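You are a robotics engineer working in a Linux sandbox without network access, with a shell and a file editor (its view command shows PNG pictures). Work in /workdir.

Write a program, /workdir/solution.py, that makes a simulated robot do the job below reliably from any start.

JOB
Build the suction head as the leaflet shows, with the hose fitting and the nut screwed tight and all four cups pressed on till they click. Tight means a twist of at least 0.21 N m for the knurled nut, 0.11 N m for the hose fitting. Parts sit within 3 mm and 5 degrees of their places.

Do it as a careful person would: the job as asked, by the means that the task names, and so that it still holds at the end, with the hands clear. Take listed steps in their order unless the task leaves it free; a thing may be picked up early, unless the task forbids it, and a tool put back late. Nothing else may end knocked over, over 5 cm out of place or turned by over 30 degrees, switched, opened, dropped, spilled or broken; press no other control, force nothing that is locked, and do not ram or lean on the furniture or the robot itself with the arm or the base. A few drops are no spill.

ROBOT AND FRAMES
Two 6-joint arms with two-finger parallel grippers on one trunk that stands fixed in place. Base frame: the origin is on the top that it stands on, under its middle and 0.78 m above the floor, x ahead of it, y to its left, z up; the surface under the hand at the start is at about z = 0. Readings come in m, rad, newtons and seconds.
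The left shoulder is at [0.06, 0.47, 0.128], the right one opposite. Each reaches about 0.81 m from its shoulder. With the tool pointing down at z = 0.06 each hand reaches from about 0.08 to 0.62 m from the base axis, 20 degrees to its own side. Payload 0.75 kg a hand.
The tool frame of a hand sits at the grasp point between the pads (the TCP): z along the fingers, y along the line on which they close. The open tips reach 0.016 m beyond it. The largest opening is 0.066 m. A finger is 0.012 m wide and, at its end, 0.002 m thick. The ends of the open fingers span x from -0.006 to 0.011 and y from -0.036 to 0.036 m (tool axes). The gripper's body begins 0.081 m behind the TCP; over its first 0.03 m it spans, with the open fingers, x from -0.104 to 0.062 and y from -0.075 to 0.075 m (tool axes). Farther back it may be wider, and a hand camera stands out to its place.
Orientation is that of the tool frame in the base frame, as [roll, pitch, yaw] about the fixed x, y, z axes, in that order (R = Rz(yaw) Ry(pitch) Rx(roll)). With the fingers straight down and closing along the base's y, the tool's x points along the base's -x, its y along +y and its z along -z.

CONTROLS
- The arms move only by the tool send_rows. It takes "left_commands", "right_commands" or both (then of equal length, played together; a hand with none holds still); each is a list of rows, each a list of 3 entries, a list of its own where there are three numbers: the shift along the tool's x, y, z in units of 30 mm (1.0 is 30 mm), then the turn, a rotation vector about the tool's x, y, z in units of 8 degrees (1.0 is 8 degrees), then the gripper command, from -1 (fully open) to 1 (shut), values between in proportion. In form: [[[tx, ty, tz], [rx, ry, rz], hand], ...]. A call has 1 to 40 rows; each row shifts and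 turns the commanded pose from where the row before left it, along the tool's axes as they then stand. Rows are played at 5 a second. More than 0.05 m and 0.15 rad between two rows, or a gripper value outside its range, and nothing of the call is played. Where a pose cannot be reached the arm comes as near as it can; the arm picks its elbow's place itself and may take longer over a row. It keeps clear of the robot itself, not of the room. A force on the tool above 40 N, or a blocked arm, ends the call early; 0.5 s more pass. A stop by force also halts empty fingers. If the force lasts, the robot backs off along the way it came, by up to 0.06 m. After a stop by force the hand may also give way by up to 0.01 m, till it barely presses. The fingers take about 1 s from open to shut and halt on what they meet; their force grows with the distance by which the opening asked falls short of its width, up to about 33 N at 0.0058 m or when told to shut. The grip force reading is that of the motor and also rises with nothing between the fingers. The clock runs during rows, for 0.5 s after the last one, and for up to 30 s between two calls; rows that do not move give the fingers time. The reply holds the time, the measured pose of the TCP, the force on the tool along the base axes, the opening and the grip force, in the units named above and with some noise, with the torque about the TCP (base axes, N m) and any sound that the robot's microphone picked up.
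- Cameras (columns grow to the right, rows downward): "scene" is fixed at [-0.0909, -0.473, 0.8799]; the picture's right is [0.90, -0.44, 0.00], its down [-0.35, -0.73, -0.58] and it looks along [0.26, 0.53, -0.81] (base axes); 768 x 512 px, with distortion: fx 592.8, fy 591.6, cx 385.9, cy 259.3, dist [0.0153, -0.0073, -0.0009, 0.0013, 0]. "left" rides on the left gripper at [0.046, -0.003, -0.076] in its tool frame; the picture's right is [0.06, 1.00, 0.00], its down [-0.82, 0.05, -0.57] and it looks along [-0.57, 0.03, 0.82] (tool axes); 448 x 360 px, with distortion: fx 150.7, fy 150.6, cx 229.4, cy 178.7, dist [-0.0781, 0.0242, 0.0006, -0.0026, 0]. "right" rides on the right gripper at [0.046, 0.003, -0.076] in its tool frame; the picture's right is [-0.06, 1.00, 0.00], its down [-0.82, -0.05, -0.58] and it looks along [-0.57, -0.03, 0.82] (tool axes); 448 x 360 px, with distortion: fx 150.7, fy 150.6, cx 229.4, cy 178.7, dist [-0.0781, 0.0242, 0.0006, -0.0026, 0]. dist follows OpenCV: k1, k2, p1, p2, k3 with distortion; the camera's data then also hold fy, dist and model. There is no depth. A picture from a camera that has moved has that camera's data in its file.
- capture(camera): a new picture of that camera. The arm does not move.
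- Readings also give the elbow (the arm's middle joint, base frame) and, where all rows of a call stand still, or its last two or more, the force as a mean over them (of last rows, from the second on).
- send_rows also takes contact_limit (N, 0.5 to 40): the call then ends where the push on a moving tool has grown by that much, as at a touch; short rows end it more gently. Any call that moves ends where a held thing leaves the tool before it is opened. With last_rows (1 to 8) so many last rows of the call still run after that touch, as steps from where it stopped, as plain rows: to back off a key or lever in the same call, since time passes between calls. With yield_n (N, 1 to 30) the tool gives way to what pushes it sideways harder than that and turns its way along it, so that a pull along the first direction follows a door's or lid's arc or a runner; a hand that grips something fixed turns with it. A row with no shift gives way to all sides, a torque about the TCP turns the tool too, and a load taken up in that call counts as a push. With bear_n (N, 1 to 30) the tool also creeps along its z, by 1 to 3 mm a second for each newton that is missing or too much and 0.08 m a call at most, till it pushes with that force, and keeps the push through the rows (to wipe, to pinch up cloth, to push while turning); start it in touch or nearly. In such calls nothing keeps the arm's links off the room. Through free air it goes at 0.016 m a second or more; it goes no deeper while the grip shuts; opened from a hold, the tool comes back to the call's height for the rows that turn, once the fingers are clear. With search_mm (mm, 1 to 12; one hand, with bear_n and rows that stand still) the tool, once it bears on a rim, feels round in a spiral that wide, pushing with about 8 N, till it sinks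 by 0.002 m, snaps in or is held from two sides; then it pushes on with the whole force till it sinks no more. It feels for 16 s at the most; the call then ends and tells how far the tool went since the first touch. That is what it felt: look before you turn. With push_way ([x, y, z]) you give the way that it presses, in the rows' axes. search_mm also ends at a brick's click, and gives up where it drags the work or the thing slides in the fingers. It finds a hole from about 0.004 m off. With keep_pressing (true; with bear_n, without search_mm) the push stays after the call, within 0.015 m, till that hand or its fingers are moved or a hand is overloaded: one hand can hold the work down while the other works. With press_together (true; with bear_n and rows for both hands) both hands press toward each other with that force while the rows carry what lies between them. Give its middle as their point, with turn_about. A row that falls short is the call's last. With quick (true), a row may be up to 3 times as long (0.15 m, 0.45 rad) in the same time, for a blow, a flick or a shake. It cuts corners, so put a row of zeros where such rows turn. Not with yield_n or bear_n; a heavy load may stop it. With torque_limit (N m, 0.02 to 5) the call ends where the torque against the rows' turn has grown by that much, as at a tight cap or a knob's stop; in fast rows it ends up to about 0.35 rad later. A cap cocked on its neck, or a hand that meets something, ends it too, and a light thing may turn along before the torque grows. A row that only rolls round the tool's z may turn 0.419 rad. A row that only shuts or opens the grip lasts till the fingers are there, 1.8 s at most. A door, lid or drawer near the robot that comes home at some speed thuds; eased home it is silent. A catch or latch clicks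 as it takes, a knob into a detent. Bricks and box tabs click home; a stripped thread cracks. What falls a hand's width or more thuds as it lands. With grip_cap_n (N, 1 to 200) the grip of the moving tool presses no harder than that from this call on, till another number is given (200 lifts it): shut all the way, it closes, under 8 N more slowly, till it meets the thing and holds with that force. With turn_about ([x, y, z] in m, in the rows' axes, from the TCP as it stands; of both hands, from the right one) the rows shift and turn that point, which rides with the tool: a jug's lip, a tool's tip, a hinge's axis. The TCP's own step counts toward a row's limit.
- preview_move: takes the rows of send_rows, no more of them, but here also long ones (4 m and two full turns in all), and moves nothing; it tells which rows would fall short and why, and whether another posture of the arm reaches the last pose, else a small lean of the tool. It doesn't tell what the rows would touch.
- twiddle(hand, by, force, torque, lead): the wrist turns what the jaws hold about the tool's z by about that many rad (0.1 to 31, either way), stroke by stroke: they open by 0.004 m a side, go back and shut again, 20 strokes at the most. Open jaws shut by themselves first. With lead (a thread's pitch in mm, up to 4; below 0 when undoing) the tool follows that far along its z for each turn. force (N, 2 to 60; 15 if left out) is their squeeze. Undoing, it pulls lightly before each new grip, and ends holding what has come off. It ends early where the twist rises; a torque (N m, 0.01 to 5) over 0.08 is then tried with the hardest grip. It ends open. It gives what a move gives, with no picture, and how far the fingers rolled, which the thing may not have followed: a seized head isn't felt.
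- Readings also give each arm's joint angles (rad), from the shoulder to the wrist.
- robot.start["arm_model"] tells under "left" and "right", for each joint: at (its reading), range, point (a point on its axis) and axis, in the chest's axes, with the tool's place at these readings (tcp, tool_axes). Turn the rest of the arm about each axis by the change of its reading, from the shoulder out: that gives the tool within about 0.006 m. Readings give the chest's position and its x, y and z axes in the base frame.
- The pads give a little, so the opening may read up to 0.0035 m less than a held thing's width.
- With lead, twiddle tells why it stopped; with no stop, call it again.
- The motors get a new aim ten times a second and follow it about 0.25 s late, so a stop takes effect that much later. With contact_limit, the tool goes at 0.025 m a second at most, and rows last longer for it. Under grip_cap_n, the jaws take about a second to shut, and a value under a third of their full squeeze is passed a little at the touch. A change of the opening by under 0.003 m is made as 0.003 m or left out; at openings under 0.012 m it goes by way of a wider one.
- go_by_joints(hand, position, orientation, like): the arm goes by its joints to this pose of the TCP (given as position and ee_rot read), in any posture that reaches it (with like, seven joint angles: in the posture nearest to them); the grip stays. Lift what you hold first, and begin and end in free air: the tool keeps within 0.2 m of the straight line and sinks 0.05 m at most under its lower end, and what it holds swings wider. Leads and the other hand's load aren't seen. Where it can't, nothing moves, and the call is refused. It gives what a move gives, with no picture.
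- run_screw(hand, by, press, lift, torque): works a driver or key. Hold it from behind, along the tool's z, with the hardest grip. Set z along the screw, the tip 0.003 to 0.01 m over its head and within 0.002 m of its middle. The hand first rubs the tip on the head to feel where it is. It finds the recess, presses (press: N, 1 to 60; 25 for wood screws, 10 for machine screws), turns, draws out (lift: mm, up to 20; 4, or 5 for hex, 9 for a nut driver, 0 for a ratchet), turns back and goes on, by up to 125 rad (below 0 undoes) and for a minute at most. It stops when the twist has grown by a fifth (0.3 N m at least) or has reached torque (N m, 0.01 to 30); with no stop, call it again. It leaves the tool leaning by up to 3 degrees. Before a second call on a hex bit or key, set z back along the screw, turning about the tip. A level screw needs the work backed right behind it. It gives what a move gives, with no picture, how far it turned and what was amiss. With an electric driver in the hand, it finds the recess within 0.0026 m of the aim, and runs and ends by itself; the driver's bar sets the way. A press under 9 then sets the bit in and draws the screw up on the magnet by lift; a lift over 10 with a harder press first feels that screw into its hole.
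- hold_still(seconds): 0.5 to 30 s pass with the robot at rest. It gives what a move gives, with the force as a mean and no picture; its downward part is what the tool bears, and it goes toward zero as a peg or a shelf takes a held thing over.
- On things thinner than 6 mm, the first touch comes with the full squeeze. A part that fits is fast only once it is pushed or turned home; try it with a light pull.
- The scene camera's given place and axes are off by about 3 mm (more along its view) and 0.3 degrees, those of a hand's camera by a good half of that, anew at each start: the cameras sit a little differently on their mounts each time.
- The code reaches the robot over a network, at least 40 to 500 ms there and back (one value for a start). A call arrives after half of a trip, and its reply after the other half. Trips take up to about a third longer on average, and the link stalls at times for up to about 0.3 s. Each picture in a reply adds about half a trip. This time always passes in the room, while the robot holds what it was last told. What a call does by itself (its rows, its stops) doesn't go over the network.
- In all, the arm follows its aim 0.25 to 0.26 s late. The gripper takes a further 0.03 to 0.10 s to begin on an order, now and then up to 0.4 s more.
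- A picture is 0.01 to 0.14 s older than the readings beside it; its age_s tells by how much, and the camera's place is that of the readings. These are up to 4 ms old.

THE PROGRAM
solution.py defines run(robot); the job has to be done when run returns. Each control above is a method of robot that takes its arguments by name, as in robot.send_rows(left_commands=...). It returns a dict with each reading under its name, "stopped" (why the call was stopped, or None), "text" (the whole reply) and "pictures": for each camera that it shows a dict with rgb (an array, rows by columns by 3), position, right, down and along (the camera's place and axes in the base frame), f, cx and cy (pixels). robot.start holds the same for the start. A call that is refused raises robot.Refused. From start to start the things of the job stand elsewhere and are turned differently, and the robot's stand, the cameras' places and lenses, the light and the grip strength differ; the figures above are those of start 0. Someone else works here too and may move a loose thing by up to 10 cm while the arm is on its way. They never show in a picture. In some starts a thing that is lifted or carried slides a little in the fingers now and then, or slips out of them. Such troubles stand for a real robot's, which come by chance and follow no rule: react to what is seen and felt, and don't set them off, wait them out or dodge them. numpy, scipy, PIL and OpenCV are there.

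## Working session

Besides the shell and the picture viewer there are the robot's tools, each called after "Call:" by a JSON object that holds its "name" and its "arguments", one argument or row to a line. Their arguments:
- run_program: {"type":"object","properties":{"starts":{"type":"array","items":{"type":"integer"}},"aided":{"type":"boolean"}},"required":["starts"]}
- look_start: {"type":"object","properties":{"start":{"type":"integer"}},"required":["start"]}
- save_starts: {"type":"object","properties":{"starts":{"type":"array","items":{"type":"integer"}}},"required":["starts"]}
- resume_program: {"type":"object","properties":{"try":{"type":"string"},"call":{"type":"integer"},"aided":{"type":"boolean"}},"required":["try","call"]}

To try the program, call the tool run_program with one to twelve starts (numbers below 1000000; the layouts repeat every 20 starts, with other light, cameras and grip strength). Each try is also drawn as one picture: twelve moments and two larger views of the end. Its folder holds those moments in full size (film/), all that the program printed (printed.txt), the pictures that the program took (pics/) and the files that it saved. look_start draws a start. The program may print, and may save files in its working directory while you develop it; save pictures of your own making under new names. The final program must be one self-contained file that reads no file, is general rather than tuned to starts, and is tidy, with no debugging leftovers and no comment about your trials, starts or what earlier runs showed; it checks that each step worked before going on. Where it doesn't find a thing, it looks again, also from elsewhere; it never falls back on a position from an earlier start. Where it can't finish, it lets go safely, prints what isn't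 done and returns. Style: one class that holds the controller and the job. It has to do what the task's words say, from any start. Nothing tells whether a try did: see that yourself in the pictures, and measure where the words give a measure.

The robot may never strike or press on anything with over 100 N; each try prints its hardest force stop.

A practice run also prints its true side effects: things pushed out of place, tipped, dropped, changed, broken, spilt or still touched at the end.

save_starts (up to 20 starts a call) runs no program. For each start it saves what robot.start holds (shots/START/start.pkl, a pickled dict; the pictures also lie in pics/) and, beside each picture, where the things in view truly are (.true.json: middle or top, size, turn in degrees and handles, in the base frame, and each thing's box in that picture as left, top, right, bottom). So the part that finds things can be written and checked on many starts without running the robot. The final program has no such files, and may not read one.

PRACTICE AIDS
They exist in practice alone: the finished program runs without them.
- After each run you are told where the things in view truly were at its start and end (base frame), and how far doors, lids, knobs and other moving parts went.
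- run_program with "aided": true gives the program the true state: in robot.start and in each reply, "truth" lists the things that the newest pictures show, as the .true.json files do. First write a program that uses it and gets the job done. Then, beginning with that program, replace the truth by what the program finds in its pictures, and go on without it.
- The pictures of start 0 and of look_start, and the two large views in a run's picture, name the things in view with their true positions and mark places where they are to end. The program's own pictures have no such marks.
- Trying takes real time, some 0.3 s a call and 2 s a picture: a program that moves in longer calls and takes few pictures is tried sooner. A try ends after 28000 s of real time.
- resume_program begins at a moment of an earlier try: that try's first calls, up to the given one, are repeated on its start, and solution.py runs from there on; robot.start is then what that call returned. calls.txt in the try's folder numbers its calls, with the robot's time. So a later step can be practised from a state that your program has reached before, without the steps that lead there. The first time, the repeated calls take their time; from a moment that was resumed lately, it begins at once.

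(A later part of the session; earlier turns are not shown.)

```bash
cd /workdir; cat src/a_head.py src/b_core.py
```

```text
"""Builds the suction head of the leaflet with a two-armed robot.

One Kalman filter holds the errors of both arms, the camera mounts and the poses of all
things, and is updated by fitting the things' edges to each picture. A sampling planner picks
grasps that keep clear of the rest. Each step is checked by sight or by feel, and tried again
where it failed.
"""
from types import SimpleNamespace

import cv2
import numpy as np
from scipy.spatial import ConvexHull
from scipy.spatial.transform import Rotation

MM, DEG = 1e-3, np.pi / 180
EX, EY, EZ = np.eye(3)
DOWN = np.diag([-1.0, 1.0, -1.0])
OPEN = 66 * MM


class Record(SimpleNamespace):
    __eq__, __ne__, __hash__ = object.__eq__, object.__ne__, object.__hash__


# ---------------------------------------------------------------- geometry

def rot(vector):
    return cv2.Rodrigues(np.asarray(vector, float))[0]


def rotvec(R):
    return Rotation.from_matrix(R).as_rotvec()


def pose(R=np.eye(3), p=(0, 0, 0)):
    T = np.eye(4)
    T[:3, :3], T[:3, 3] = R, p
    return T


def inv(T):
    return pose(T[:3, :3].T, -T[:3, :3].T @ T[:3, 3])


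def apply(T, points):
    return points @ np.swapaxes(T[..., :3, :3], -1, -2) + (T[..., None, :3, 3] if T.ndim > 2 else T[:3, 3])


def shifted(T, offset):
    return pose(T[:3, :3], T[:3, 3] + offset)


def moved(T, step):
    """T turned about its own origin and shifted, by a rotation vector and an offset."""
    return pose(rot(step[:3]) @ T[:3, :3], T[:3, 3] + step[3:])


def step_to(goal, T):
    return np.r_[rotvec(goal[:3, :3] @ T[:3, :3].T), goal[:3, 3] - T[:3, 3]]


def norm(v):
    return np.linalg.norm(v, axis=-1)


def unit(v):
    return v / (norm(v)[..., None] + 1e-12)


def angle(a, b):
    return np.arccos(np.clip(unit(a) @ unit(b), -1, 1))


def swing(a, b):
    """The shortest rotation that takes direction a to direction b."""
    return rot(unit(np.cross(a, b)) * angle(a, b))


def skew(v):
    return np.array([[0, -v[2], v[1]], [v[2], 0, -v[0]], [-v[1], v[0], 0]])


def spread(turn, shift):
    """Standard deviations of a pose from degrees and millimetres, each one number or three."""
    return np.r_[np.ones(3) * turn * DEG, np.ones(3) * shift * MM]


def turns(axis, angles):
    """Rotation matrices about the y (1) or z (2) axis."""
    R = np.zeros(np.shape(angles) + (3, 3))
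    i, j = (axis + 1) % 3, (axis + 2) % 3
    R[..., axis, axis] = 1
    R[..., i, i] = R[..., j, j] = np.cos(angles)
    R[..., j, i], R[..., i, j] = np.sin(angles), -np.sin(angles)
    return R


# ---------------------------------------------------------------- shapes (given in mm)

def convex(points):
    points = np.array(points, float) * MM
    planes = np.unique(ConvexHull(points).equations.round(7), axis=0)
    return Record(points=points, planes=planes)


def slab(xs, ys, zs):
    return convex([(x, y, z) for x in xs for y in ys for z in zs])


def drum(r0, z0, r1, z1, x=0, sides=20):
    a = (np.arange(sides) + 0.5) * 2 * np.pi / sides
    return convex(np.vstack([np.c_[x + r * np.cos(a), r * np.sin(a), z + 0 * a] for r, z in ((r0, z0), (r1, z1))]))


def line(a, b, count):
    """Edge samples: rows of a point and a tangent."""
    a, b = np.array(a) * MM, np.array(b) * MM
    return np.c_[np.linspace(a, b, 2 * count + 1)[1::2], np.tile(unit(b - a), (count, 1))]


def ring(x, y, z, r, count=14):
    a = np.arange(count) * 2 * np.pi / count
    return np.c_[np.c_[x + r * np.cos(a), y + r * np.sin(a), z + 0 * a] * MM, -np.sin(a), np.cos(a), 0 * a]


def rim(xs, ys, zs, pitch):
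    """The top edges of a slab; the last column is the height of the side below them."""
    corners = [(xs[0], ys[0]), (xs[1], ys[0]), (xs[1], ys[1]), (xs[0], ys[1])]
    rows = np.vstack([line((*a, zs[1]), (*b, zs[1]), int(norm(np.subtract(a, b)) / pitch))
                      for a, b in zip(corners, corners[1:] + corners[:1])])
    return np.c_[rows, np.full(len(rows), (zs[1] - zs[0]) * MM)]


def shape(pieces, edges=(), **more):
    points = np.vstack([piece.points for piece in pieces])
    edges = np.vstack([np.pad(e, ((0, 0), (0, 7 - e.shape[1]))) for e in edges] + [np.zeros((0, 7))])
    underside = (edges[:, :3] - edges[:, 6:] * EZ)[edges[:, 6] > 0]
    skin = np.vstack([points[::1 + len(points) // 100], underside[::4], underside[::8] * [1, 0, 1]])
    return Record(pieces=pieces, edges=edges, skin=skin, low=points.min(0), high=points.max(0), **more)


def turned(profile, pieces=(), edges=(), coloured=slice(None), **more):
    """A round part from (radius, height, radius, height) sections; rests are the tilts at which it can lie."""
    drums = [drum(*section) for section in profile]
    rings = [ring(0, 0, z, r, int(2.5 * r)) for r, z in np.unique(np.reshape(profile, (-1, 2)), axis=0)]
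    return shape(drums + list(pieces), rings + list(edges), profile=np.array(profile, float),
                 coloured=shape(drums[coloured] or drums), tinted=len(drums[coloured]) > 0, **more)


def ridges(prism):
    """The edges of an upright prism."""
    low, high = np.split(prism.points / MM, 2)
    return [line(a, b, 5) for starts, ends in ((low, np.roll(low, 1, 0)), (high, np.roll(high, 1, 0)), (low, high))
            for a, b in zip(starts, ends)]


BORES, PORT = (-84, -44, 44, 84), 122
BOARD = (-130, 130), (-330, 330), (0, 6)
RACK = (-84, -56), (125, 291), (6, 23)
BLOCK = (-108, 138), (-28, 28), (-32, 0)
GASKET = (-102, 102), (-23, 23), (0, 3)
PLATE = (-102, 102), (-22, 22), (0, 8)
RAILS = [slab((43, 107), (y - 3, y + 3), (6, 14)) for y in (-188, -62, 62, 188)]
HEXAGON = drum(12.7, 7, 12.7, 21.7, sides=6)
SHAPES = dict(
    board=shape([slab(*BOARD[:2], (-12, 6)), slab(*RACK)] + RAILS,
                [rim(*BOARD, 8), rim(*RACK, 5)] + [ring(-70, 208 + y, 23, 6.1) for y in (-67.5, -22.5, 22.5, 67.5)]),
    block=shape([slab(*BLOCK), drum(4, 0, 4, 29, sides=8), drum(2.5, 0, 2.5, 7, -22, 8), drum(2.5, 0, 2.5, 7, 22, 8)],
                [rim(*BLOCK, 4)] + [ring(x, 0, 0, 6.3) for x in BORES + (PORT,)]),
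    gasket=shape([slab(*GASKET)], [rim(*GASKET, 4)] + [ring(x, 0, 3, 6.2) for x in BORES] + [ring(0, 0, 3, 4.6)]),
    plate=shape([slab(*PLATE)], [rim(*PLATE, 4)] + [ring(x, 0, 8, 5.4) for x in BORES] + [ring(0, 0, 8, 4.7)]),
    stem=turned([(5.8, 0, 5.8, 16), (9.3, 16, 9.3, 21), (4.9, 21, 4.9, 46), (3.7, 46, 3.7, 56)], rests=(0, 92)),
    cup=turned([(8.7, 0, 8.7, 11), (8.7, 11, 13.2, 15), (13.2, 15, 10.2, 18.5), (10.2, 18.5, 15, 26)], rests=(0, 73, 180)),
    nut=turned([(14.7, 0, 14.7, 20)], [], [ring(0, 0, z, 4, 12) for z in (0, 20)], slice(0), rests=(0, 24, 90)),
    fitting=turned([(5.6, 0, 5.6, 7), (8, 22, 8, 30), (9, 30, 9, 33)], [HEXAGON], ridges(HEXAGON), slice(2, 3),
                   rests=(0, 55, 90, 180)),
    # What stands behind the board (the leaflet on its stand, and stock), in the board's frame.
    backdrop=shape([convex([(x, y, z) for x, z in ((132, 0), (335, 0), (335, 270), (264, 270)) for y in (-25, 425)]),
                    slab((185, 265), (-115, -15), (0, 70)), slab((250, 450), (-520, -200), (0, 115))]),
    trunk=shape([drum(58, 0, 58, 60, sides=12), drum(24, 60, 24, 420, sides=12)]),
    foot=shape([drum(105, 0, 105, 12, sides=12), drum(70, 12, 70, 170, sides=12)]))

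# One finger with the jaws shut, and the gripper's body, in the tool frame.
FINGER = [[(9.8, 0, 16.3), (0, 0, 15.6), (9.8, 2, 16.3), (0, 2, 15.6), (19.5, 26, -36.5), (21, 5.3, -38),
           (-25.4, 6.9, -53.4), (-20, 26, -50)],
          [(x, y, z) for x in (-19, 24) for y, z in ((6, -39), (31, -38), (36, -50), (36, -76), (8, -76))]]
FINGER_EDGES = [((9.75, 0.06, 16.41), (0.03, -0.25, 15.38), 4), ((-1.2, 0.1, 11.9), (-22.9, 6.1, -46.5), 20),
                ((10.2, 1.4, 13.8), (14.6, 13, -10.1), 14)]
BODY = (-104, 62), (-75, 75), (-135, -81)
WRIST = shape([slab(*BODY), slab((-35, 35), (-35, 35), (-230, -135))])


def jaws(gap):
    """The two fingers at an opening."""
    def side(points, sign):
        return (np.array(points) + [0, gap / MM / 2, 0]) * [1, sign, 1]
    return shape([convex(side(piece, s)) for piece in FINGER for s in (-1, 1)],
                 [line(side(a, s), side(b, s), n) for a, b, n in FINGER_EDGES for s in (-1, 1)])


def hand_points(gap):
    """Points on the fingers and on the gripper's body, for checks of clearance."""
    wedge, root = np.array(FINGER[0], float), np.array(FINGER[1], float)
    ribs = [np.linspace(wedge[a], wedge[b], 7) for a, b in ((0, 5), (1, 6), (2, 4), (3, 7))]
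    finger = np.vstack(ribs + [(ribs[0] + ribs[1]) / 2, (ribs[2] + ribs[3]) / 2, root]) + [0, gap / MM / 2, 0]
    body = [(x, y, z) for x in np.linspace(*BODY[0], 7) for y in np.linspace(*BODY[1], 7) for z in BODY[2]
            if z == BODY[2][1] or x in BODY[0] or y in BODY[1]]
    return (np.vstack([finger, finger * [1, -1, 1], body]) + [0, 0, 2]) * MM


def distance(form, points, reach=30 * MM):
    """Distance of points from a shape; beyond reach it is only a lower bound."""
    result = np.maximum(form.low - points, points - form.high).max(-1)
    near = result < reach
    if near.any():
        close = points[near]
        result[near] = np.min([(close @ p.planes[:, :3].T + p.planes[:, 3]).max(1) for p in form.pieces], 0)
    return result


def hides(form, eye, points, margin):
    """Which points the shape, grown by a margin, hides from the eye."""
    hidden = np.zeros(len(points), bool)
    rays = points - eye
    middle = (form.low + form.high) / 2 - eye
    near = norm(np.cross(unit(rays), middle)) < norm(form.high - form.low) / 2 + 2 * MM
    for piece in form.pieces if near.any() else ():
        slope = rays[near] @ piece.planes[:, :3].T + 1e-12
        t = (margin - piece.planes[:, 3] - piece.planes[:, :3] @ eye) / slope
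        enter, leave = np.where(slope < 0, t, 0).max(1), np.where(slope > 0, t, 9).min(1)
        hidden[near] |= (enter < leave) & (enter < 1 - (2.5 * abs(margin) + MM) / norm(rays[near]))
    return hidden


def outline(form, eye):
    """The edges of a round part that an eye sees: points, normals across the view, and on which side its colour is."""
    side = unit(np.cross(EZ, eye))
    flanks = [line(s * r0 * side + z0 * EZ, s * r1 * side + z1 * EZ, int(np.ceil((z1 - z0) / 2.5)))
              for r0, z0, r1, z1 in form.profile for s in (-1, 1)]
    edges = np.vstack([form.edges[:, :6]] + flanks)
    edges = edges[~hides(form, eye, edges[:, :3], -0.15 * MM)]
    points, normals = edges[:, :3], np.cross(edges[:, 3:], unit(edges[:, :3] - eye))
    beside = np.vstack([points + s * 0.7 * MM * unit(normals) for s in (-1, 1)])
    inner, outer = np.split(hides(form.coloured, eye, 3 * beside - 2 * eye, 0) * form.tinted, 2)
    return points, normals, inner.astype(float) - outer


# ---------------------------------------------------------------- pictures

def project(lens, points):
    depth = np.maximum(points[..., 2], 2 * MM)
    x, y = np.clip(points[..., 0] / depth, -4, 4), np.clip(points[..., 1] / depth, -4, 4)
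    k1, k2, p1, p2, k3 = lens.dist
    r2 = x * x + y * y
    gain = 1 + r2 * (k1 + r2 * (k2 + r2 * k3))
    return np.stack([lens.fx * (x * gain + 2 * p1 * x * y + p2 * (r2 + 2 * x * x)) + lens.cx,
                     lens.fy * (y * gain + p1 * (r2 + 2 * y * y) + 2 * p2 * x * y) + lens.cy], -1)


def sight_lines(lens, pixels):
    K = np.array([[lens.fx, 0, lens.cx], [0, lens.fy, lens.cy], [0, 0, 1]])
    flat = cv2.undistortPoints(np.array(pixels, float).reshape(-1, 1, 2), K, lens.dist)[:, 0]
    return np.c_[flat, np.ones(len(flat))]


def sample(image, pixels, how=cv2.INTER_LINEAR):
    """The image at a two-dimensional array of pixel positions; zero outside."""
    return cv2.remap(image, pixels.astype(np.float32), None, how)


def within(mask, pixels):
    return sample(mask.view(np.uint8), pixels[None], cv2.INTER_NEAREST)[0] > 0 if len(pixels) else np.zeros(0, bool)


def silhouette(view, hulls, grow=0):
    """The mask of convex bodies, each given by its corners in the camera's frame."""
    mask = np.zeros(view.image.shape[:2], np.uint8)
    for points in hulls:
        if points[:, 2].min() > 5 * MM:
            corners = np.round(project(view.lens, points) * 8).astype(np.int32)
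            cv2.fillConvexPoly(mask, cv2.convexHull(corners), 1, shift=3)
    return cv2.dilate(mask, np.ones((2 * grow + 1,) * 2)) > 0


def blur(image, sigma):
    return cv2.GaussianBlur(image, (0, 0), sigma)


def ramp(value, zero, one):
    return np.clip((value - zero) / (one - zero), 0, 1)


def edge_maps(image):
    """How clearly each pixel is an edge across each of eight directions."""
    smooth = blur(np.sqrt(image + 0.01), 0.8).reshape(*image.shape[:2], -1)
    gx, gy = (cv2.Sobel(smooth, -1, a, 1 - a).reshape(smooth.shape) / 8 for a in (1, 0))
    xx, xy, yy = (np.einsum('ijk,ijk->ij', a, b) for a, b in ((gx, gx), (gx, gy), (gy, gy)))
    power = xx + yy + 1e-9
    maps = []
    for a in np.arange(8) * np.pi / 8:
        c, s = np.float32(np.cos(a)), np.float32(np.sin(a))
        share = np.square((xx * c * c + 2 * xy * c * s + yy * s * s) / power)
        maps.append(share * share * power / (power + np.float32(0.025 ** 2)))
    return maps


def edge_field(image, colour):
    """For each pixel: the doubled direction of its edge, whatever the contrast, and the fall of a colour."""
    smooth = np.log(blur(image, 0.7) + 0.05)
    gx, gy = (cv2.Sobel(smooth, -1, a, 1 - a) / 8 for a in (1, 0))
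    xx, xy, yy = ((a * b).sum(2) for a, b in ((gx, gx), (gx, gy), (gy, gy)))
    level = cv2.dilate(xx + yy, np.ones((3, 3))) + np.float32(0.05 ** 2)
    return np.dstack([(xx - yy) / level, 2 * xy / level] + [cv2.Sobel(colour, -1, a, 1 - a) / -3 for a in (1, 0)])


def nearest_edges(image, pixels, normals, reach):
    """Offset and strength of the best edge along each normal, within reach pixels."""
    steps = np.arange(-reach - 1, reach + 1.01, 0.5)
    along = pixels[:, None] + steps[None, :, None] * normals[:, None]
    sideways = (normals[:, ::-1] * [1, -1])[:, None]
    profile = sum(sample(image, along + k * sideways, cv2.INTER_CUBIC) for k in (-0.8, 0, 0.8)) / 3
    change = profile[:, :-2] - profile[:, 2:]
    slope = norm(change)
    middle = slope[:, 1:-1]
    merit = ((middle >= slope[:, :-2]) & (middle > slope[:, 2:])) * middle / (middle + 0.04)
    merit = merit * np.exp(-0.5 * (steps[2:-2] / reach) ** 2)
    best, rows = merit.argmax(1) + 1, np.arange(len(pixels))
    before, peak, after = (slope[rows, best + k] for k in (-1, 0, 1))
    found = merit.max(1) > 0
    offset = steps[best + 1] + 0.25 * (before - after) / np.minimum(before - 2 * peak + after, -1e-9)
    return np.where(found, offset, 0), peak * found


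# ---------------------------------------------------------------- arm kinematics

def forward(arm, q):
    """Tool pose, joint axes and points on them, for joint angles (also for many at once)."""
    R1 = turns(2, q[..., 0])
    R3 = R1 @ turns(1, q[..., 1] + q[..., 2])
    R4 = R3 @ turns(2, q[..., 3])
    R = R4 @ turns(1, q[..., 4]) @ turns(2, q[..., 5])
    elbow = arm.shoulder + (R1 @ turns(1, q[..., 1] + arm.bend))[..., 2] * arm.lengths[0]
< truncated lines 343-435 >
..., robot):
        self.robot = robot
        self.x, self.P = np.zeros(0), np.zeros((0, 0))
        self.things = []
        self.arms = [self.make_arm(name) for name in ('left', 'right')]
        self.scene = self.make_camera('scene', None, np.eye(4), spread(0.35, 3.5))
        self.add('trunk', None, np.eye(4))
        for arm in self.arms:
            self.add('foot', None, pose(p=arm.shoulder * [1, 1, 0]))
        self.sounds = []
        self.board_top = BOARD[2][1] * MM
        self.slabs = [self.add(kind, None, pose(p=-EZ), np.zeros(6)) for kind in ('board', 'block', 'gasket', 'plate')]
        self.board, self.block, self.gasket, self.plate = self.slabs
        self.backdrop = self.add('backdrop', self.board, np.eye(4))
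        self.parts = [self.add(kind, None, pose(p=-EZ)) for kind in ['fitting', 'nut'] + 4 * ['stem', 'cup']]
        self.fitting, self.nut = self.parts[:2]
        self.read(robot.start)

    # ------------------------------------------------------------ the model of the room

    def new_states(self, sigma):
        start = len(self.x)
        self.x, self.P = np.r_[self.x, 0 * sigma], np.pad(self.P, (0, len(sigma)))
        self.P[start:, start:] = np.diag(sigma ** 2)
        return slice(start, len(self.x))

    def make_arm(self, name):
        start = self.robot.start
        model, real = start['arm_model'][name], [0, 1, 3, 4, 5, 6]
        points, axes, at = (np.array(model[key])[real] for key in ('point', 'axis', 'at'))
        upper, fore, hand = points[2] - points[1], points[4] - points[2], model['tcp'] - points[4]
        signs = np.sign([axes[0, 2], 1, 1, axes[3] @ fore, 1, axes[5] @ hand])
        arm = Record(kind='arm', name=name, parent=None, signs=signs, shoulder=points[1] + start['chest position'],
                     lengths=norm(np.array([upper, fore, hand])), q=at * signs,
                     bend=np.arctan2(upper @ np.cross(axes[1], EZ), upper[2]) - at[1],
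                     limits=np.sort(np.array(model['range'])[real] * signs[:, None]),
                     errors=self.new_states(ARM_ERRORS), slot=self.new_states(ARM_DRIFT),
                     synced=False, parked=False, offset=np.zeros(6), gap=OPEN, asked=OPEN, held=None)
        arm.base = arm.command = self.tool_reading(start, name)
        arm.camera = self.make_camera(name, arm, inv(arm.base), spread(0.25, 1.8))
        arm.fingers = Record(kind='fingers', parent=arm, base=np.eye(4), slot=None, shape=jaws(OPEN))
        return arm

    def make_camera(self, name, parent, to_parent, sigma):
        picture = self.robot.start['pictures'][name]
        R = Rotation.from_matrix(np.array([picture[key] for key in ('right', 'down', 'along')]).T).as_matrix()
        lens = Record(fx=picture['f'], fy=picture['fy'], cx=picture['cx'], cy=picture['cy'],
                      dist=np.array(picture['dist'], float))
        return Record(kind='camera', name=name, parent=parent, base=to_parent @ pose(R, picture['position']),
                      slot=self.new_states(sigma), lens=lens, wood=WOOD, checks=0)

    def add(self, kind, parent, base, sigma=None):
        """A new thing, at a pose in its parent's frame; without sigma it is fixed there."""
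        thing = Record(kind=kind, shape=SHAPES[kind], parent=parent, base=base, lost=base[2, 3] < 0,
                       slot=None if sigma is None else self.new_states(sigma), how=KINDS.get(kind), seat=None,
                       misses=[])
        self.things.append(thing)
        return thing

    def put(self, thing, parent, base, sigma):
        """Forgets where a thing was, and gives it a pose in its parent's frame."""
        thing.parent, thing.base, thing.lost = parent, base, False
        self.x[thing.slot] = self.P[thing.slot] = self.P[:, thing.slot] = 0
        self.loosen(thing, sigma)

    def lose(self, thing):
        thing.parent, thing.base, thing.lost, thing.seat = None, pose(p=-EZ), True, None

    def loosen(self, thing, sigma):
        self.P[thing.slot, thing.slot] += np.diag(sigma ** 2)

    def hand_over(self, thing, parent, sigma=spread(0.5, 0.7)):
        """From now on the thing moves with another parent; what is known of its pose is kept."""
        (T, G), (above, G_above) = self.frame(thing), self.frame(parent)
        thing.parent, thing.base = parent, inv(above) @ T
        if thing.slot is not None:
            F = np.eye(len(self.x))
            F[thing.slot] = np.linalg.solve(self.twists(above[:3, :3], T[:3, 3]), G - G_above)
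            self.P, self.x[thing.slot] = F @ self.P @ F.T, 0
            self.loosen(thing, sigma)

    @staticmethod
    def twists(R, origin):
        return np.block([[R, np.zeros((3, 3))], [skew(origin) @ R, R]])

    def true_tool(self, arm, q, reading):
        dq = joint_errors(arm, q) @ self.x[arm.errors]
        return moved(forward(arm, q + dq)[0] @ inv(forward(arm, q)[0]) @ reading, self.x[arm.slot])

    def where(self, node):
        if node is None:
            return np.eye(4)
        if node.kind == 'arm':
            return self.true_tool(node, node.q, node.base)
        return self.where(node.parent) @ (node.base if node.slot is None else moved(node.base, self.x[node.slot]))

    def frame(self, node):
        """A node's pose in the base frame, and the twist by which each state moves it."""
        if node is None:
            return np.eye(4), np.zeros((6, len(self.x)))
        above, G = self.frame(node.parent)
        if node.kind == 'arm':
            T, (_, axes, points) = self.where(node), forward(node, node.q)
            G[:, node.errors] = np.c_[axes, np.cross(points, axes)].T @ joint_errors(node, node.q)
        else:
            T = above @ (node.base if node.slot is None else moved(node.base, self.x[node.slot]))
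        if node.slot is not None:
            G[:, node.slot] = self.twists(above[:3, :3], T[:3, 3])
        return T, G

    def between(self, a, b):
        """The pose of b in the frame of a."""
        return inv(self.where(a)) @ self.where(b)

    @staticmethod
    def tool_reading(reply, name):
        return pose(Rotation.from_euler('xyz', reply[name + '_ee_rot']).as_matrix(), reply[name + '_position'])

    def read(self, reply):
        """Takes over the readings. What the model of an arm leaves unexplained fades as the arm moves."""
        for arm in self.arms:
            reading = self.tool_reading(reply, arm.name)
            step = step_to(reading, arm.base)
            keep = np.exp(-norm(step[:3]) / 1.0 - norm(step[3:]) / 0.25)
            self.x[arm.slot] *= keep
            self.P[arm.slot] *= keep
            self.P[:, arm.slot] *= keep
            self.loosen(arm, ARM_DRIFT * np.sqrt(1 - keep ** 2))
            arm.base, arm.q = reading, np.delete(reply[arm.name + '_joint angles'], 2) * arm.signs
            exact = inverse(arm, reading)
            if abs(exact - arm.q).max() < 0.02:
                arm.q = exact
            if reply[arm.name + '_finger_gap'] != arm.gap:
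                arm.gap = reply[arm.name + '_finger_gap']
                arm.fingers.shape = jaws(arm.gap)
        self.sounds.append(reply.get('heard', ''))
        return reply

    # ------------------------------------------------------------ fitting the model to pictures

    def snap(self, camera):
        reply = self.robot.capture(camera=camera.name)
        self.sounds.append(reply.get('heard', ''))
        return self.make_view(camera, reply['pictures'][camera.name]['rgb'])

    def make_view(self, camera, rgb):
        """A picture, with masks of what is free of the arms, and clear of the fingers too."""
        view = Record(camera=camera, lens=camera.lens, image=rgb.astype(np.float32) / 255, maps={}, wood=None,
                      free=np.zeros(rgb.shape[:2], bool))
        view.free[5:-5 if camera.parent is None else -30, 5:-5] = True
        back = inv(self.where(camera))
        for arm in self.arms:
            if arm is not camera.parent:
                _, _, joints = forward(arm, arm.q)
                cube = slab(*[(-36, 36)] * 3).points
                hulls = [np.vstack([cube + a, cube + b]) for a, b in zip(joints[1:3], joints[2:4])]
                hulls += [apply(self.where(arm), piece.points) for piece in arm.fingers.shape.pieces + WRIST.pieces]
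                view.free &= ~silhouette(view, [apply(back, points) for points in hulls], 2)
        view.clear = view.free
        if camera.parent is not None:
            to_camera = self.between(camera, camera.parent)
            fingers = [apply(to_camera, piece.points) for piece in camera.parent.fingers.shape.pieces]
            view.clear = view.free & ~silhouette(view, fingers, 2)
        return view

    def visible(self, view, thing, points):
        """Which of a thing's points (in the base frame) the camera sees."""
        C = self.where(view.camera)
        local = apply(inv(C), points)
        seen = within(view.clear, project(view.lens, local)) & (local[:, 2] > 15 * MM)
        for other in self.things:
            if seen.any() and other is not thing:
                back = inv(self.where(other))
                seen[seen] = ~hides(other.shape, apply(back, C[:3, 3]), apply(back, points[seen]), 0.4 * MM)
        return seen

    def edges_of(self, view, thing):
        """The edges that a thing should show: points and tangents in its own frame."""
        T, edges = self.where(thing), thing.shape.edges
        to_camera = inv(self.where(view.camera)) @ T
        eye = inv(to_camera)[:3, 3]
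        top = project(view.lens, apply(to_camera, edges[:, :3]))
        below = project(view.lens, apply(to_camera, edges[:, :3] - edges[:, 6:] * EZ))
        ahead = project(view.lens, apply(to_camera, edges[:, :3] + 0.1 * MM * edges[:, 3:6]))
        side = abs(((below - top) * unit(ahead - top)[:, ::-1] * [1, -1]).sum(1))
        facing = (np.cross(edges[:, 3:6], EZ) * (eye - edges[:, :3])).sum(1) > 0
        edges = edges[~(facing & (side > 0.6) & (side < 3.5)), :6]
        if thing.kind != 'fingers':
            edges = edges[~hides(thing.shape, eye, edges[:, :3], -0.2 * MM)]
        return edges[self.visible(view, thing, apply(T, edges[:, :3]))]

    def linearise(self, view, thing, edges):
        """Pixels and normals of edges, their motion by a twist of the thing, and that twist by the states."""
        (C, G_camera), (T, G) = self.frame(view.camera), self.frame(thing)
        points, tangents = apply(T, edges[:, :3]), edges[:, 3:6] @ T[:3, :3].T
        pixels = project(view.lens, apply(inv(C), points))
        by_shift = np.stack([project(view.lens, apply(inv(C), points + 1e-5 * e)) - pixels for e in np.eye(3)], -1) / 1e-5
        normals = unit(np.einsum('nij,nj->ni', by_shift, tangents))[:, ::-1] * [1, -1]
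        flow = np.concatenate([np.cross((points - T[:3, 3])[:, None], by_shift), by_shift], -1)
        return pixels, normals, flow, np.linalg.solve(self.twists(np.eye(3), T[:3, 3]), G - G_camera)

    def close_in(self, view, models, S):
        """Searches at random for the twists that put the edges near edges of the picture."""
        if 'edges' not in view.maps:
            view.maps['edges'] = edge_maps(view.image)
        flow = np.vstack([np.pad(m[2], ((0, 0), (0, 0), (6 * k, len(S) - 6 * k - 6))) for k, m in enumerate(models)])
        pixels, normals = (np.vstack([m[k] for m in models]) for k in (0, 1))
        some = slice(None, None, 1 + len(pixels) // 250)
        values, vectors = np.linalg.eigh(S)
        root = vectors * np.sqrt(np.maximum(values, 0))
        flow, pixels, normals = flow[some] @ root, pixels[some], normals[some]
        modes = np.linalg.svd(np.einsum('ni,nij->nj', normals, flow), full_matrices=False)[2][:8]
        flow = (flow @ modes.T).astype(np.float32)
        band = np.round(np.arctan2(normals[:, 1], normals[:, 0]) * 8 / np.pi).astype(int) % 8
        height, width = view.free.shape
        chance = np.random.default_rng(0)
        mean, cover = np.zeros(len(modes)), np.eye(len(modes))
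        for sigma, count in ((4, 2000), (4, 600), (2.5, 600), (2.5, 400), (1.3, 400), (1.3, 400), (1.3, 300)):
            if sigma not in view.maps:
                view.maps[sigma] = np.vstack([blur(m * view.clear, sigma) for m in view.maps['edges']])
            tries = chance.multivariate_normal(mean, cover, count).astype(np.float32)
            at = np.clip(pixels + np.moveaxis(flow @ tries.T, 2, 0), 0, [width - 1, height - 1])
            at[..., 1] += band * height
            merit = sample(view.maps[sigma], at, cv2.INTER_NEAREST).mean(1) - 0.002 * (tries ** 2).sum(1)
            best = tries[np.argsort(-merit)[:30]]
            mean, cover = best[:8].mean(0), 1.2 * np.cov(best.T) + 0.02 ** 2 * np.eye(len(modes))
        return root @ modes.T @ mean

    def fit(self, view, things, commit=True):
        """Fits things to a picture. Gives, for each, the number of edge points in view and the share that match."""
        start = self.x.copy()
        scores = [(0, 0.0)] * len(things)
        for reach in (None, 3.5, 2.5, 2, 1.5, 1.5):
            if reach in (None, 3.5, 2):
                edges = [self.edges_of(view, thing) for thing in things]
                shown = [k for k in range(len(things)) if len(edges[k]) >= 8]
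                if not shown:
                    self.x = start
                    return scores
            models = [self.linearise(view, things[k], edges[k]) for k in shown]
            Z = np.vstack([m[3] for m in models])
            S = Z @ self.P @ Z.T + np.diag(np.tile(spread(0.06, 0.12), len(shown)) ** 2)
            J = np.vstack([np.pad(np.einsum('ni,nij->nj', m[1], m[2]), ((0, 0), (6 * k, len(S) - 6 * k - 6)))
                           for k, m in enumerate(models)])
            if reach is None:
                if np.percentile(np.einsum('ni,ij,nj->n', J, S, J), 70) > 1.5 ** 2:
                    self.x = start + self.P @ Z.T @ np.linalg.solve(S, self.close_in(view, models, S))
                continue
            offset, strength = np.hstack([nearest_edges(view.image, m[0], m[1], reach) for m in models])
            y = Z @ (self.x - start)
            target = offset + J @ y
            for _ in range(4):
                weight = ramp(strength, 0.012, 0.05) / (1 + ((target - J @ y) * 4 / reach) ** 2) ** 2 / 0.4 ** 2
                A = J.T @ (weight[:, None] * J)
                pull = np.linalg.solve(np.eye(len(S)) + A @ S, J.T @ (weight * target))
                y = S @ pull
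            self.x = start + self.P @ Z.T @ pull
        matched = np.split(ramp(strength, 0.012, 0.05) * (abs(target - J @ y) < 0.6),
                           np.cumsum([len(m[0]) for m in models])[:-1])
        for k, match in zip(shown, matched):
            scores[k] = (len(match), float(match.mean()))
        if commit:
            gain = self.P @ Z.T
            self.P = self.P - gain @ np.linalg.solve(np.eye(len(S)) + A @ S, A) @ gain.T
            self.P = (self.P + self.P.T) / 2
        return scores
```

```bash
cd /workdir; sed -n 340,380p src/a_head.py; sed -n 1,60p src/b_core.py; cat src/c_find.py src/c_parts.py
```

```text
    R4 = R3 @ turns(2, q[..., 3])
    R = R4 @ turns(1, q[..., 4]) @ turns(2, q[..., 5])
    elbow = arm.shoulder + (R1 @ turns(1, q[..., 1] + arm.bend))[..., 2] * arm.lengths[0]
    wrist = elbow + R3[..., 2] * arm.lengths[1]
    T = np.zeros(q.shape[:-1] + (4, 4))
    T[..., :3, :3], T[..., :3, 3], T[..., 3, 3] = R, wrist + R[..., 2] * arm.lengths[2], 1
    axes = np.stack([R1[..., 2], R1[..., 1], R1[..., 1], R3[..., 2], R4[..., 1], R[..., 2]], -2)
    shoulder = arm.shoulder + 0 * elbow
    return T, axes, np.stack([shoulder, shoulder, elbow, wrist, wrist, wrist], -2)


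def inverse(arm, T):
    """Joint angles with the elbow up and the wrist bent down; not a number where out of reach."""
    upper, fore, hand = arm.lengths
    w = T[..., :3, 3] - hand * T[..., :3, 2] - arm.shoulder
    span = np.where(norm(w) < upper + fore, norm(w), np.nan)
    q1 = np.arctan2(w[..., 1], w[..., 0])
    lean = np.arctan2(norm(w[..., :2]), w[..., 2])
    q2 = lean - np.arccos(np.clip((upper ** 2 + span ** 2 - fore ** 2) / (2 * upper * span), -1, 1)) - arm.bend
    q23 = lean + np.arccos(np.clip((fore ** 2 + span ** 2 - upper ** 2) / (2 * fore * span), -1, 1))
    R = np.swapaxes(turns(2, q1) @ turns(1, q23), -1, -2) @ T[..., :3, :3]
    return np.stack([q1, q2, q23 - q2, np.arctan2(R[..., 1, 2], R[..., 0, 2]), np.arccos(np.clip(R[..., 2, 2], -1, 1)),
                     np.arctan2(R[..., 2, 1], -R[..., 2, 0])], -1)


def gravity(arm, q):
    """Rough torques of the arm's own weight about its joints."""
    T, axes, points = forward(arm, q)
    masses = ((1, 0.8, 0.35 * points[1] + 0.65 * points[2]), (2, 0.32, 0.67 * points[2] + 0.33 * points[3]),
              (3, 0.41, 0.17 * points[2] + 0.83 * points[3]), (5, 0.77, apply(T, np.array([-10, 0, -100]) * MM)))
    torque = np.zeros(6)
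    for last, mass, centre in masses:
        lever = centre - points[:last + 1]
        torque[:last + 1] += 9.81 * mass * (axes[:last + 1, 1] * lever[:, 0] - axes[:last + 1, 0] * lever[:, 1])
    return torque


def joint_errors(arm, q):
    """The matrix that takes an arm's error terms (offsets, sag, slack) to errors of its joints."""
    torque = gravity(arm, q)
    return np.hstack([np.eye(6), np.diag(torque)[:, 1:5], np.diag(np.tanh(torque / 0.03))[:, 3:]])


# Colours, from the logarithms of red to green, of brightness and of blue to green, each beside the board's wood.
LIKENESS = dict(
    board=lambda red, light, blue: ramp(light, -0.5, -0.25) * ramp(abs(blue), 0.09, 0.04),
    block=lambda red, light, blue: ramp(light, -0.45, -0.1) * ramp(blue, 0.05, 0.15) * ramp(abs(red + 0.1), 0.4, 0.25),
    gasket=lambda red, light, blue: ramp(red, 0.25, 0.6) * ramp(blue, -0.55, -0.35),
    plate=lambda red, light, blue: ramp(red, -0.4, -0.8) * ramp(blue, 0.35, 0.55),
    stem=lambda red, light, blue: ramp(blue - 0.15 * light, -0.12, -0.6) * ramp(red + 0.2 * blue, 0.15, 0.05),
    cup=lambda red, light, blue: ramp(red, -0.25, -0.7) * ramp(blue, 0.5, 0.35),
    nut=lambda red, light, blue: ramp(light - cv2.blur(light, (61, 61)), -0.3, -0.7) * ramp(abs(red + 0.1), 0.45, 0.3),
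    fitting=lambda red, light, blue: ramp(red + 0.2 * blue + 0.05 * light, 0.1, 0.35))
WOOD, WOOD_ON_TABLE = np.float32([0.1, -0.55, -0.2]), np.float32([0.065, 0.55, -0.09])
ARM_ERRORS = np.r_[0.012, 0.015, 0.02, 0.035, 0.035, 0.035, 0.003, 0.005, 0.015, 0.015, 0.003, 0.003, 0.003]
ARM_DRIFT = spread(0.15, 0.6)
DESCENT = np.r_[0, 0, 0, -4 * MM * EZ]
SOFTNESS = np.array([0, 2.7, 1.75, 0, 0, 0]) * 1e-3
STRAIGHT_WRIST = 0.3
SURVEY = ((0.19, 0.26, 0.17, 0, 0), (0.30, 0.24, 0.17, -15, 10), (0.26, 0.06, 0.16, -35, 10), (0.19, 0.05, 0.15, -10, -5),
          (0.24, 0.17, 0.12, -90, 15))
PAD, FINGERTIP = np.array([3, 0, 12]) * MM, np.array([5, 0, 18.3]) * MM
TILTS = np.arange(-60, 61, 5) * DEG


def handling(height, gaps, opening, squeeze, seat=0, entry=0, **thread):
    """How a kind of thing is held (mm, N), the height of its seat on the block, and how far above that it meets it."""
    return Record(height=height * MM, gaps=np.array(gaps) * MM, opening=opening * MM, squeeze=squeeze,
                  seat=seat * MM, entry=entry * MM, **thread)


KINDS = dict(
    block=handling(-22, (51, 59), 66, 200),
    fitting=handling(17, (18, 27), 40, 200, -7.5, 7.5, start=4.5 * MM, pitch=1.5 * MM, twist=0.19),
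    gasket=handling(-1.5, (42, 49), 60, 14, 0, 29),
    stem=handling(33, (6, 12), 28, 200, -13, 16),
    plate=handling(-1, (40, 47), 58, 200, 8, 35),
    nut=handling(12, (25, 32), 44, 200, 16, 13, start=7 * MM, pitch=1.25 * MM, twist=0.32),
    cup=handling(16, (14, 32), 44, 15, 34, 9))
AROUND = np.vstack([np.zeros(3), np.eye(3), -np.eye(3)]) * 15 * MM


def tint(image, sigma=0.6):
    logs = np.log(blur(image, sigma) + 0.03)
    return logs - logs[..., 1:2] * np.float32([1, 0, 1])


def likeness(image, wood, kind):
    """For each pixel, from 0 to 1, how much its colour is that of a kind of thing."""
    return LIKENESS[kind](*np.moveaxis(tint(image) - wood, 2, 0)).astype(np.float32)


class SuctionHeadJob:
    """The controller and the job. A step that fails raises RuntimeError and is tried again."""

    def __init__(self, robot):
        self.robot = robot
        self.x, self.P = np.zeros(0), np.zeros((0, 0))
        self.things = []
        self.arms = [self.make_arm(name) for name in ('left', 'right')]
        self.scene = self.make_camera('scene', None, np.eye(4), spread(0.35, 3.5))

    # ------------------------------------------------------------ finding the large things

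    def take_white(self, view):
        """Takes the colour of the board's wood, beside which all other colours are judged."""
        if self.board.lost:
            view.camera.wood = np.median(tint(view.image)[view.clear], 0) + WOOD_ON_TABLE
        else:
            xs, ys = np.meshgrid(np.linspace(-0.12, 0.12, 12), np.linspace(-0.32, 0.32, 30))
            points = apply(self.where(self.board), np.c_[xs.ravel(), ys.ravel(), np.full(xs.size, self.board_top)])
            points = points[self.visible(view, self.board, points)]
            if len(points) > 25:
                pixels = project(view.lens, apply(inv(self.where(view.camera)), points))
                view.camera.wood = np.median(tint(sample(view.image, pixels[None]), 0.1)[0], 0)
        view.wood = view.camera.wood

    def rectangles(self, view, size, height, colour, yaws):
        """The best places (x, y, yaw) of a level rectangle, by its edges and by what it holds."""
        cell, count, middle = 4 * MM, 300, np.array([0.3, 0.0])
        axis = (np.arange(count) - count / 2) * cell
        points = np.stack([*np.meshgrid(axis + middle[0], axis + middle[1]), np.full((count, count), height)], -1)
        local = apply(inv(self.where(view.camera)), points)
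        pixels = np.where(local[..., 2:] > 0, project(view.lens, local), -9)
        top = sample(blur(np.sqrt(view.image), 0.8), pixels)
        known = sample(view.clear.astype(np.float32), pixels)
        inner = (sample(colour, pixels) - 0.35) * known
        known = cv2.erode(known, np.ones((3, 3)))
        long, wide = np.round(np.array(size) / cell / 2).astype(int)
        found = []
        for yaw in yaws:
            M = cv2.getRotationMatrix2D((count / 2, count / 2), yaw / DEG, 1)
            colours, holds, valid = (cv2.warpAffine(a, M, (count, count)) for a in (top, inner, known))
            gx, gy = (cv2.transform(cv2.Sobel(colours, -1, a, 1 - a) ** 2, np.ones((1, 3))) for a in (1, 0))
            ends = cv2.blur(cv2.dilate(valid * gx / (gx + 3 * gy + 0.04), np.ones((1, 2))), (2, 2 * wide))
            sides = cv2.blur(cv2.dilate(valid * gy / (gy + 3 * gx + 0.04), np.ones((2, 1))), (2 * long, 2))
            score = (np.roll(ends, long, 1) + np.roll(ends, -long, 1)) / 6 + cv2.blur(holds, (2 * long, 2 * wide))
            score += (np.roll(sides, wide, 0) + np.roll(sides, -wide, 0)) / 3
            _, best, _, at = cv2.minMaxLoc(score)
            found.append((best, *(middle + (cv2.invertAffineTransform(M) @ [*at, 1] - count / 2) * cell), yaw))
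        places = []
        for _, x, y, yaw in sorted(found, reverse=True):
            if all(norm(np.array([x - a, y - b])) > 0.02 or abs(np.sin(yaw - c)) > 0.12 for a, b, c in places):
                places.append((x, y, yaw))
        return places[:3]

    def hole_contrast(self, view, thing):
        """How much more the picture changes at the thing's holes than beside them."""
        holes = np.array([(x, 0, 0) for x in BORES + (PORT,)]) * MM
        spots = np.vstack([ring(0, 0, 0, r, 8)[:, :3] for r in (2, 4.5)])
        T, back = self.where(thing), inv(self.where(view.camera))
        grey = [sample(view.image, project(view.lens, apply(back @ T, holes[:, None] + spots + side * 14 * MM * EY))).mean(2)
                for side in (-1, 0, 1)]
        plain = (grey[0] + grey[2]).mean(1, keepdims=True) / 2
        contrast = np.minimum(abs(grey[1] - plain).mean(1) / (plain[:, 0] + 0.02), 0.3) / 0.3
        return (contrast * self.visible(view, thing, apply(T, holes))).mean()

    def find_slab(self, view, thing, heights, sigma):
        """Searches a picture for the board, block, gasket or plate. Gives the share of its edges that match."""
        form = dict(board=BOARD, block=BLOCK, gasket=GASKET, plate=PLATE)[thing.kind]
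        size, centre = np.ptp(form, axis=1) * MM, np.array([np.mean(form[0]), 0, form[2][1]]) * MM
        self.take_white(view)
        colour = likeness(view.image, view.wood, thing.kind) * ~self.covered(view, [self.backdrop])
        yaws = np.arange(-8, 9) * DEG if thing is self.board else np.arange(0, 180, 3) * DEG
        before, best = (self.x.copy(), self.P.copy(), thing.parent, thing.base, thing.lost), None
        parent = None if thing is self.board else self.board
        for height in heights:
            for x, y, yaw in self.rectangles(view, size[:2], height, colour, yaws):
                for half_turn in (0, np.pi) if thing is self.block else (0,):
                    T = pose(rot(EZ * (yaw + half_turn)), [x, y, height]) @ pose(p=-centre)
                    self.x, self.P = before[0].copy(), before[1].copy()
                    self.put(thing, parent, inv(self.where(parent)) @ T, sigma)
                    (count, share), = self.fit(view, [thing])
                    merit = share * np.sqrt(count / len(thing.shape.edges))
                    merit += 0.3 * self.hole_contrast(view, thing) if thing is self.block else 0
                    if best is None or merit > best[0]:
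                        best = merit, (self.x, self.P, thing.parent, thing.base, False)
        self.x, self.P, thing.parent, thing.base, thing.lost = best[1] if best[0] > 0.3 else before
        return best[0]

    def covered(self, view, things):
        back = inv(self.where(view.camera))
        return silhouette(view, [apply(back @ self.where(t), piece.points) for t in things for piece in t.shape.pieces])

    # ------------------------------------------------------------ finding the small parts

    def patches(self, views, kind, point, ignore=()):
        """The surroundings of a point in those views that show it, the nearest first."""
        result = []
        for view in views:
            C = self.where(self.board) @ view.eye
            local = apply(inv(C), point)
            pixel = project(view.lens, local)
            half = int(12 + 70 * MM * view.lens.fx / max(local[2], 0.05))
            low = np.maximum(np.round(pixel).astype(int) - half, 0)
            crop = np.s_[low[1]:low[1] + 2 * half, low[0]:low[0] + 2 * half]
            if local[2] > 0.04 and within(view.clear, pixel + [[0, 0], [-6, 0], [6, 0], [0, -6]]).any():
                image, clear = view.image[crop], view.clear[crop]
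                lens = Record(**{**vars(view.lens), 'cx': view.lens.cx - low[0], 'cy': view.lens.cy - low[1]})
                others = [(t.shape, inv(self.where(t))) for t in self.things if t not in ignore]
                others = [(form, back) for form, back in others
                          if hides(form, apply(back, C[:3, 3]), apply(back, point + AROUND), 4 * MM).any()]
                result.append(Record(back=inv(C), eye=C[:3, 3], lens=lens, clear=clear, others=others, image=image,
                                     scale=view.lens.fx / norm(local), fields={},
                                     field=edge_field(image, likeness(image, view.wood, kind)) * clear[..., None]))
        return sorted(result, key=lambda patch: -patch.scale)[:5]

    @staticmethod
    def evidence(patch, form, T, poses, sigma):
        """How many pixels of edge a patch shows where a part would have them, for poses near T; and of how many."""
        points, normals, side = outline(form, apply(inv(T), patch.eye))
        world = apply(T, points)
        pixels = project(patch.lens, apply(patch.back, world))
        seen = within(patch.clear, pixels)
        for other, back in patch.others:
            seen &= ~hides(other, apply(back, patch.eye), apply(back, world), -0.5 * MM)
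        if not seen.any():
            return np.zeros(len(poses)), 0
        points, normals, side, pixels = points[seen], normals[seen], side[seen], pixels[seen]
        tangents = np.cross(unit(apply(inv(T), patch.eye) - points), normals)
        along = (project(patch.lens, apply(patch.back @ T, points + 0.1 * MM * tangents)) - pixels) * 25
        nx, ny = (unit(along)[:, ::-1] * [-1, 1]).T
        weights = norm(along)[:, None] * np.c_[nx * nx - ny * ny, 2 * nx * ny, side * nx, side * ny]
        if sigma not in patch.fields:
            patch.fields[sigma] = blur(patch.field, sigma) if sigma else patch.field
        found = sample(patch.fields[sigma], project(patch.lens, apply(patch.back @ poses, points)))
        return np.einsum('npc,pc->n', found, weights), norm(along) @ (1 + abs(side))

    def match(self, patches, form, T, sigma, rounds, ignore=None):
        """Searches round a pose for the one that fits best; sigma is given in the part's own axes.

        Unless ignore is None the part has to rest on something. Gives the evidence, its share and the pose.
        """
        chance = np.random.default_rng(0)
        middle = (form.low + form.high) / 2
        root = sigma if sigma.ndim > 1 else np.diag(sigma)
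        mean, cover, best = np.zeros(6), np.eye(6), T
        for width in rounds + (None,):
            tries = chance.multivariate_normal(mean, cover, 160) if width is not None else mean[None]
            steps = tries @ root.T
            poses = np.tile(np.eye(4), (len(tries), 1, 1))
            poses[:, :3, :3] = Rotation.from_rotvec(steps[:, :3]).as_matrix() @ T[:3, :3]
            poses[:, :3, 3] = apply(T, middle) + steps[:, 3:] - poses[:, :3, :3] @ middle
            found = [self.evidence(patch, form, best, poses, width and round(width * MM * patch.scale, 1)) for patch in patches]
            total = sum(f[1] for f in found) + 1e-9
            merit = sum(f[0] for f in found) - 0.003 * total * (tries ** 2).sum(1)
            if ignore is not None:
                merit -= 0.015 * total * np.maximum(abs(self.clearance(poses, form.skin, ignore)) / MM - 1, 0)
            if width is None:
                return merit[0] - 0.15 * total, merit[0] / total, poses[0]
            elite = tries[np.argsort(-merit)[:16]]
            mean, cover = elite[:8].mean(0), 0.15 * cover + np.cov(elite.T) + 0.01 ** 2 * np.eye(6)
            step = root @ mean
            best = moved(T @ pose(p=middle), step) @ pose(p=-middle)

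    def fit_part(self, views, kind, point, ignore, guess=None, reach=5.0):
        """The pose of a part whose colour is seen at a point, out of all ways in which it can stand or lie."""
        form = SHAPES[kind]
        patches = self.patches(views, kind, point, ignore)
        middle = (form.coloured.low + form.coloured.high) / 2
        starts = [] if guess is None else [guess]
        for tilt in form.rests:
            for yaw in range(0, 360, 30) if tilt % 180 else (0, 30) if kind == 'fitting' else (0,):
                T = pose(rot(EZ * yaw * DEG) @ rot(EY * tilt * DEG))
                starts.append(self.dropped(form, shifted(T, point - apply(T, middle)), ignore))
        tries = []
        for T in starts:
            upright = abs(T[2, 2]) > 0.9999
            sigma = spread([0, 0, 10] if upright else 10, [reach, reach, 3])
            tries.append((self.match(patches[:3], form, T, sigma, (3, 2), ignore), upright))
        results = []
        for (_, _, T), upright in sorted(tries, key=lambda t: -t[0][0] * (1 + t[1]))[:4]:
            if upright:
                T, sigma = self.dropped(form, T, ignore), spread([0, 0, 10], [2, 2, 0])
            else:
                sigma = spread(7, 3)
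            merit, share, T = self.match(patches, form, T, sigma, (2, 1.5, 1, 0, 0, 0), ignore)
            results.append((merit * (1.12 if upright else 1), share, T))
        return max(results, key=lambda result: result[0])

    def dropped(self, form, T, ignore):
        """A pose raised or lowered till the part rests on what is under it."""
        poses = np.array([shifted(T, EZ * (z - apply(T, form.skin)[:, 2].min())) for z in np.arange(0, 0.08, MM)])
        points = form.skin * [0.3, 0.3, 1] if abs(T[2, 2]) > 0.9999 else form.skin
        return poses[np.argmax(self.clearance(poses, points, ignore) > -0.3 * MM)]

    def spots(self, views, kind, known):
        """Places where the views agree on the colour of a kind of part, apart from the known things."""
        axes = np.arange(0.0, 0.62, 4 * MM), np.arange(-0.56, 0.56, 4 * MM)
        heights = (0.012, 0.022, 0.034, 0.05)
        grid = np.stack(np.meshgrid(*axes, heights), -1).reshape(len(axes[1]), -1, 3)
        found, count = 0, 1.0
        for view in views:
            back = inv(self.where(self.board) @ view.eye)
            local = apply(back, grid)
            pixels = np.where(local[..., 2:] > 0.03, project(view.lens, local), -9)
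            hulls = [apply(back @ self.where(t), p.points) for t in known for p in t.shape.pieces]
            valid = (view.clear & ~silhouette(view, hulls, 2)).astype(np.float32)
            colour = likeness(view.image, view.wood, kind) * valid
            found += sample(blur(cv2.dilate(colour, np.ones((3, 3))), 1), pixels)
            count += sample(valid, pixels)
        volume = blur((found / count).reshape(len(axes[1]), len(axes[0]), -1), 0.8 if kind == 'fitting' else 1.5)
        volume -= 2 * blur(volume, 8) * (kind == 'nut')
        best = volume.max(2)
        rows, columns = np.nonzero((best == cv2.dilate(best, np.ones((9, 9)))) & (best > 0.04))
        order = np.argsort(-best[rows, columns])
        cells, result = np.stack(np.meshgrid(*axes), -1), []
        for r, c in zip(rows[order][:12], columns[order][:12]):
            level = volume[r, c].argmax()
            labels = cv2.connectedComponents((volume[..., level] > 0.4 * best[r, c]).view(np.uint8))[1]
            blob = (labels == labels[r, c]) & (norm(cells - cells[r, c]) < 1.1 * SHAPES[kind].high[2])
            result.append((np.r_[np.average(cells[blob], 0, best[blob]), heights[level]], best[r, c]))
        return result
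```

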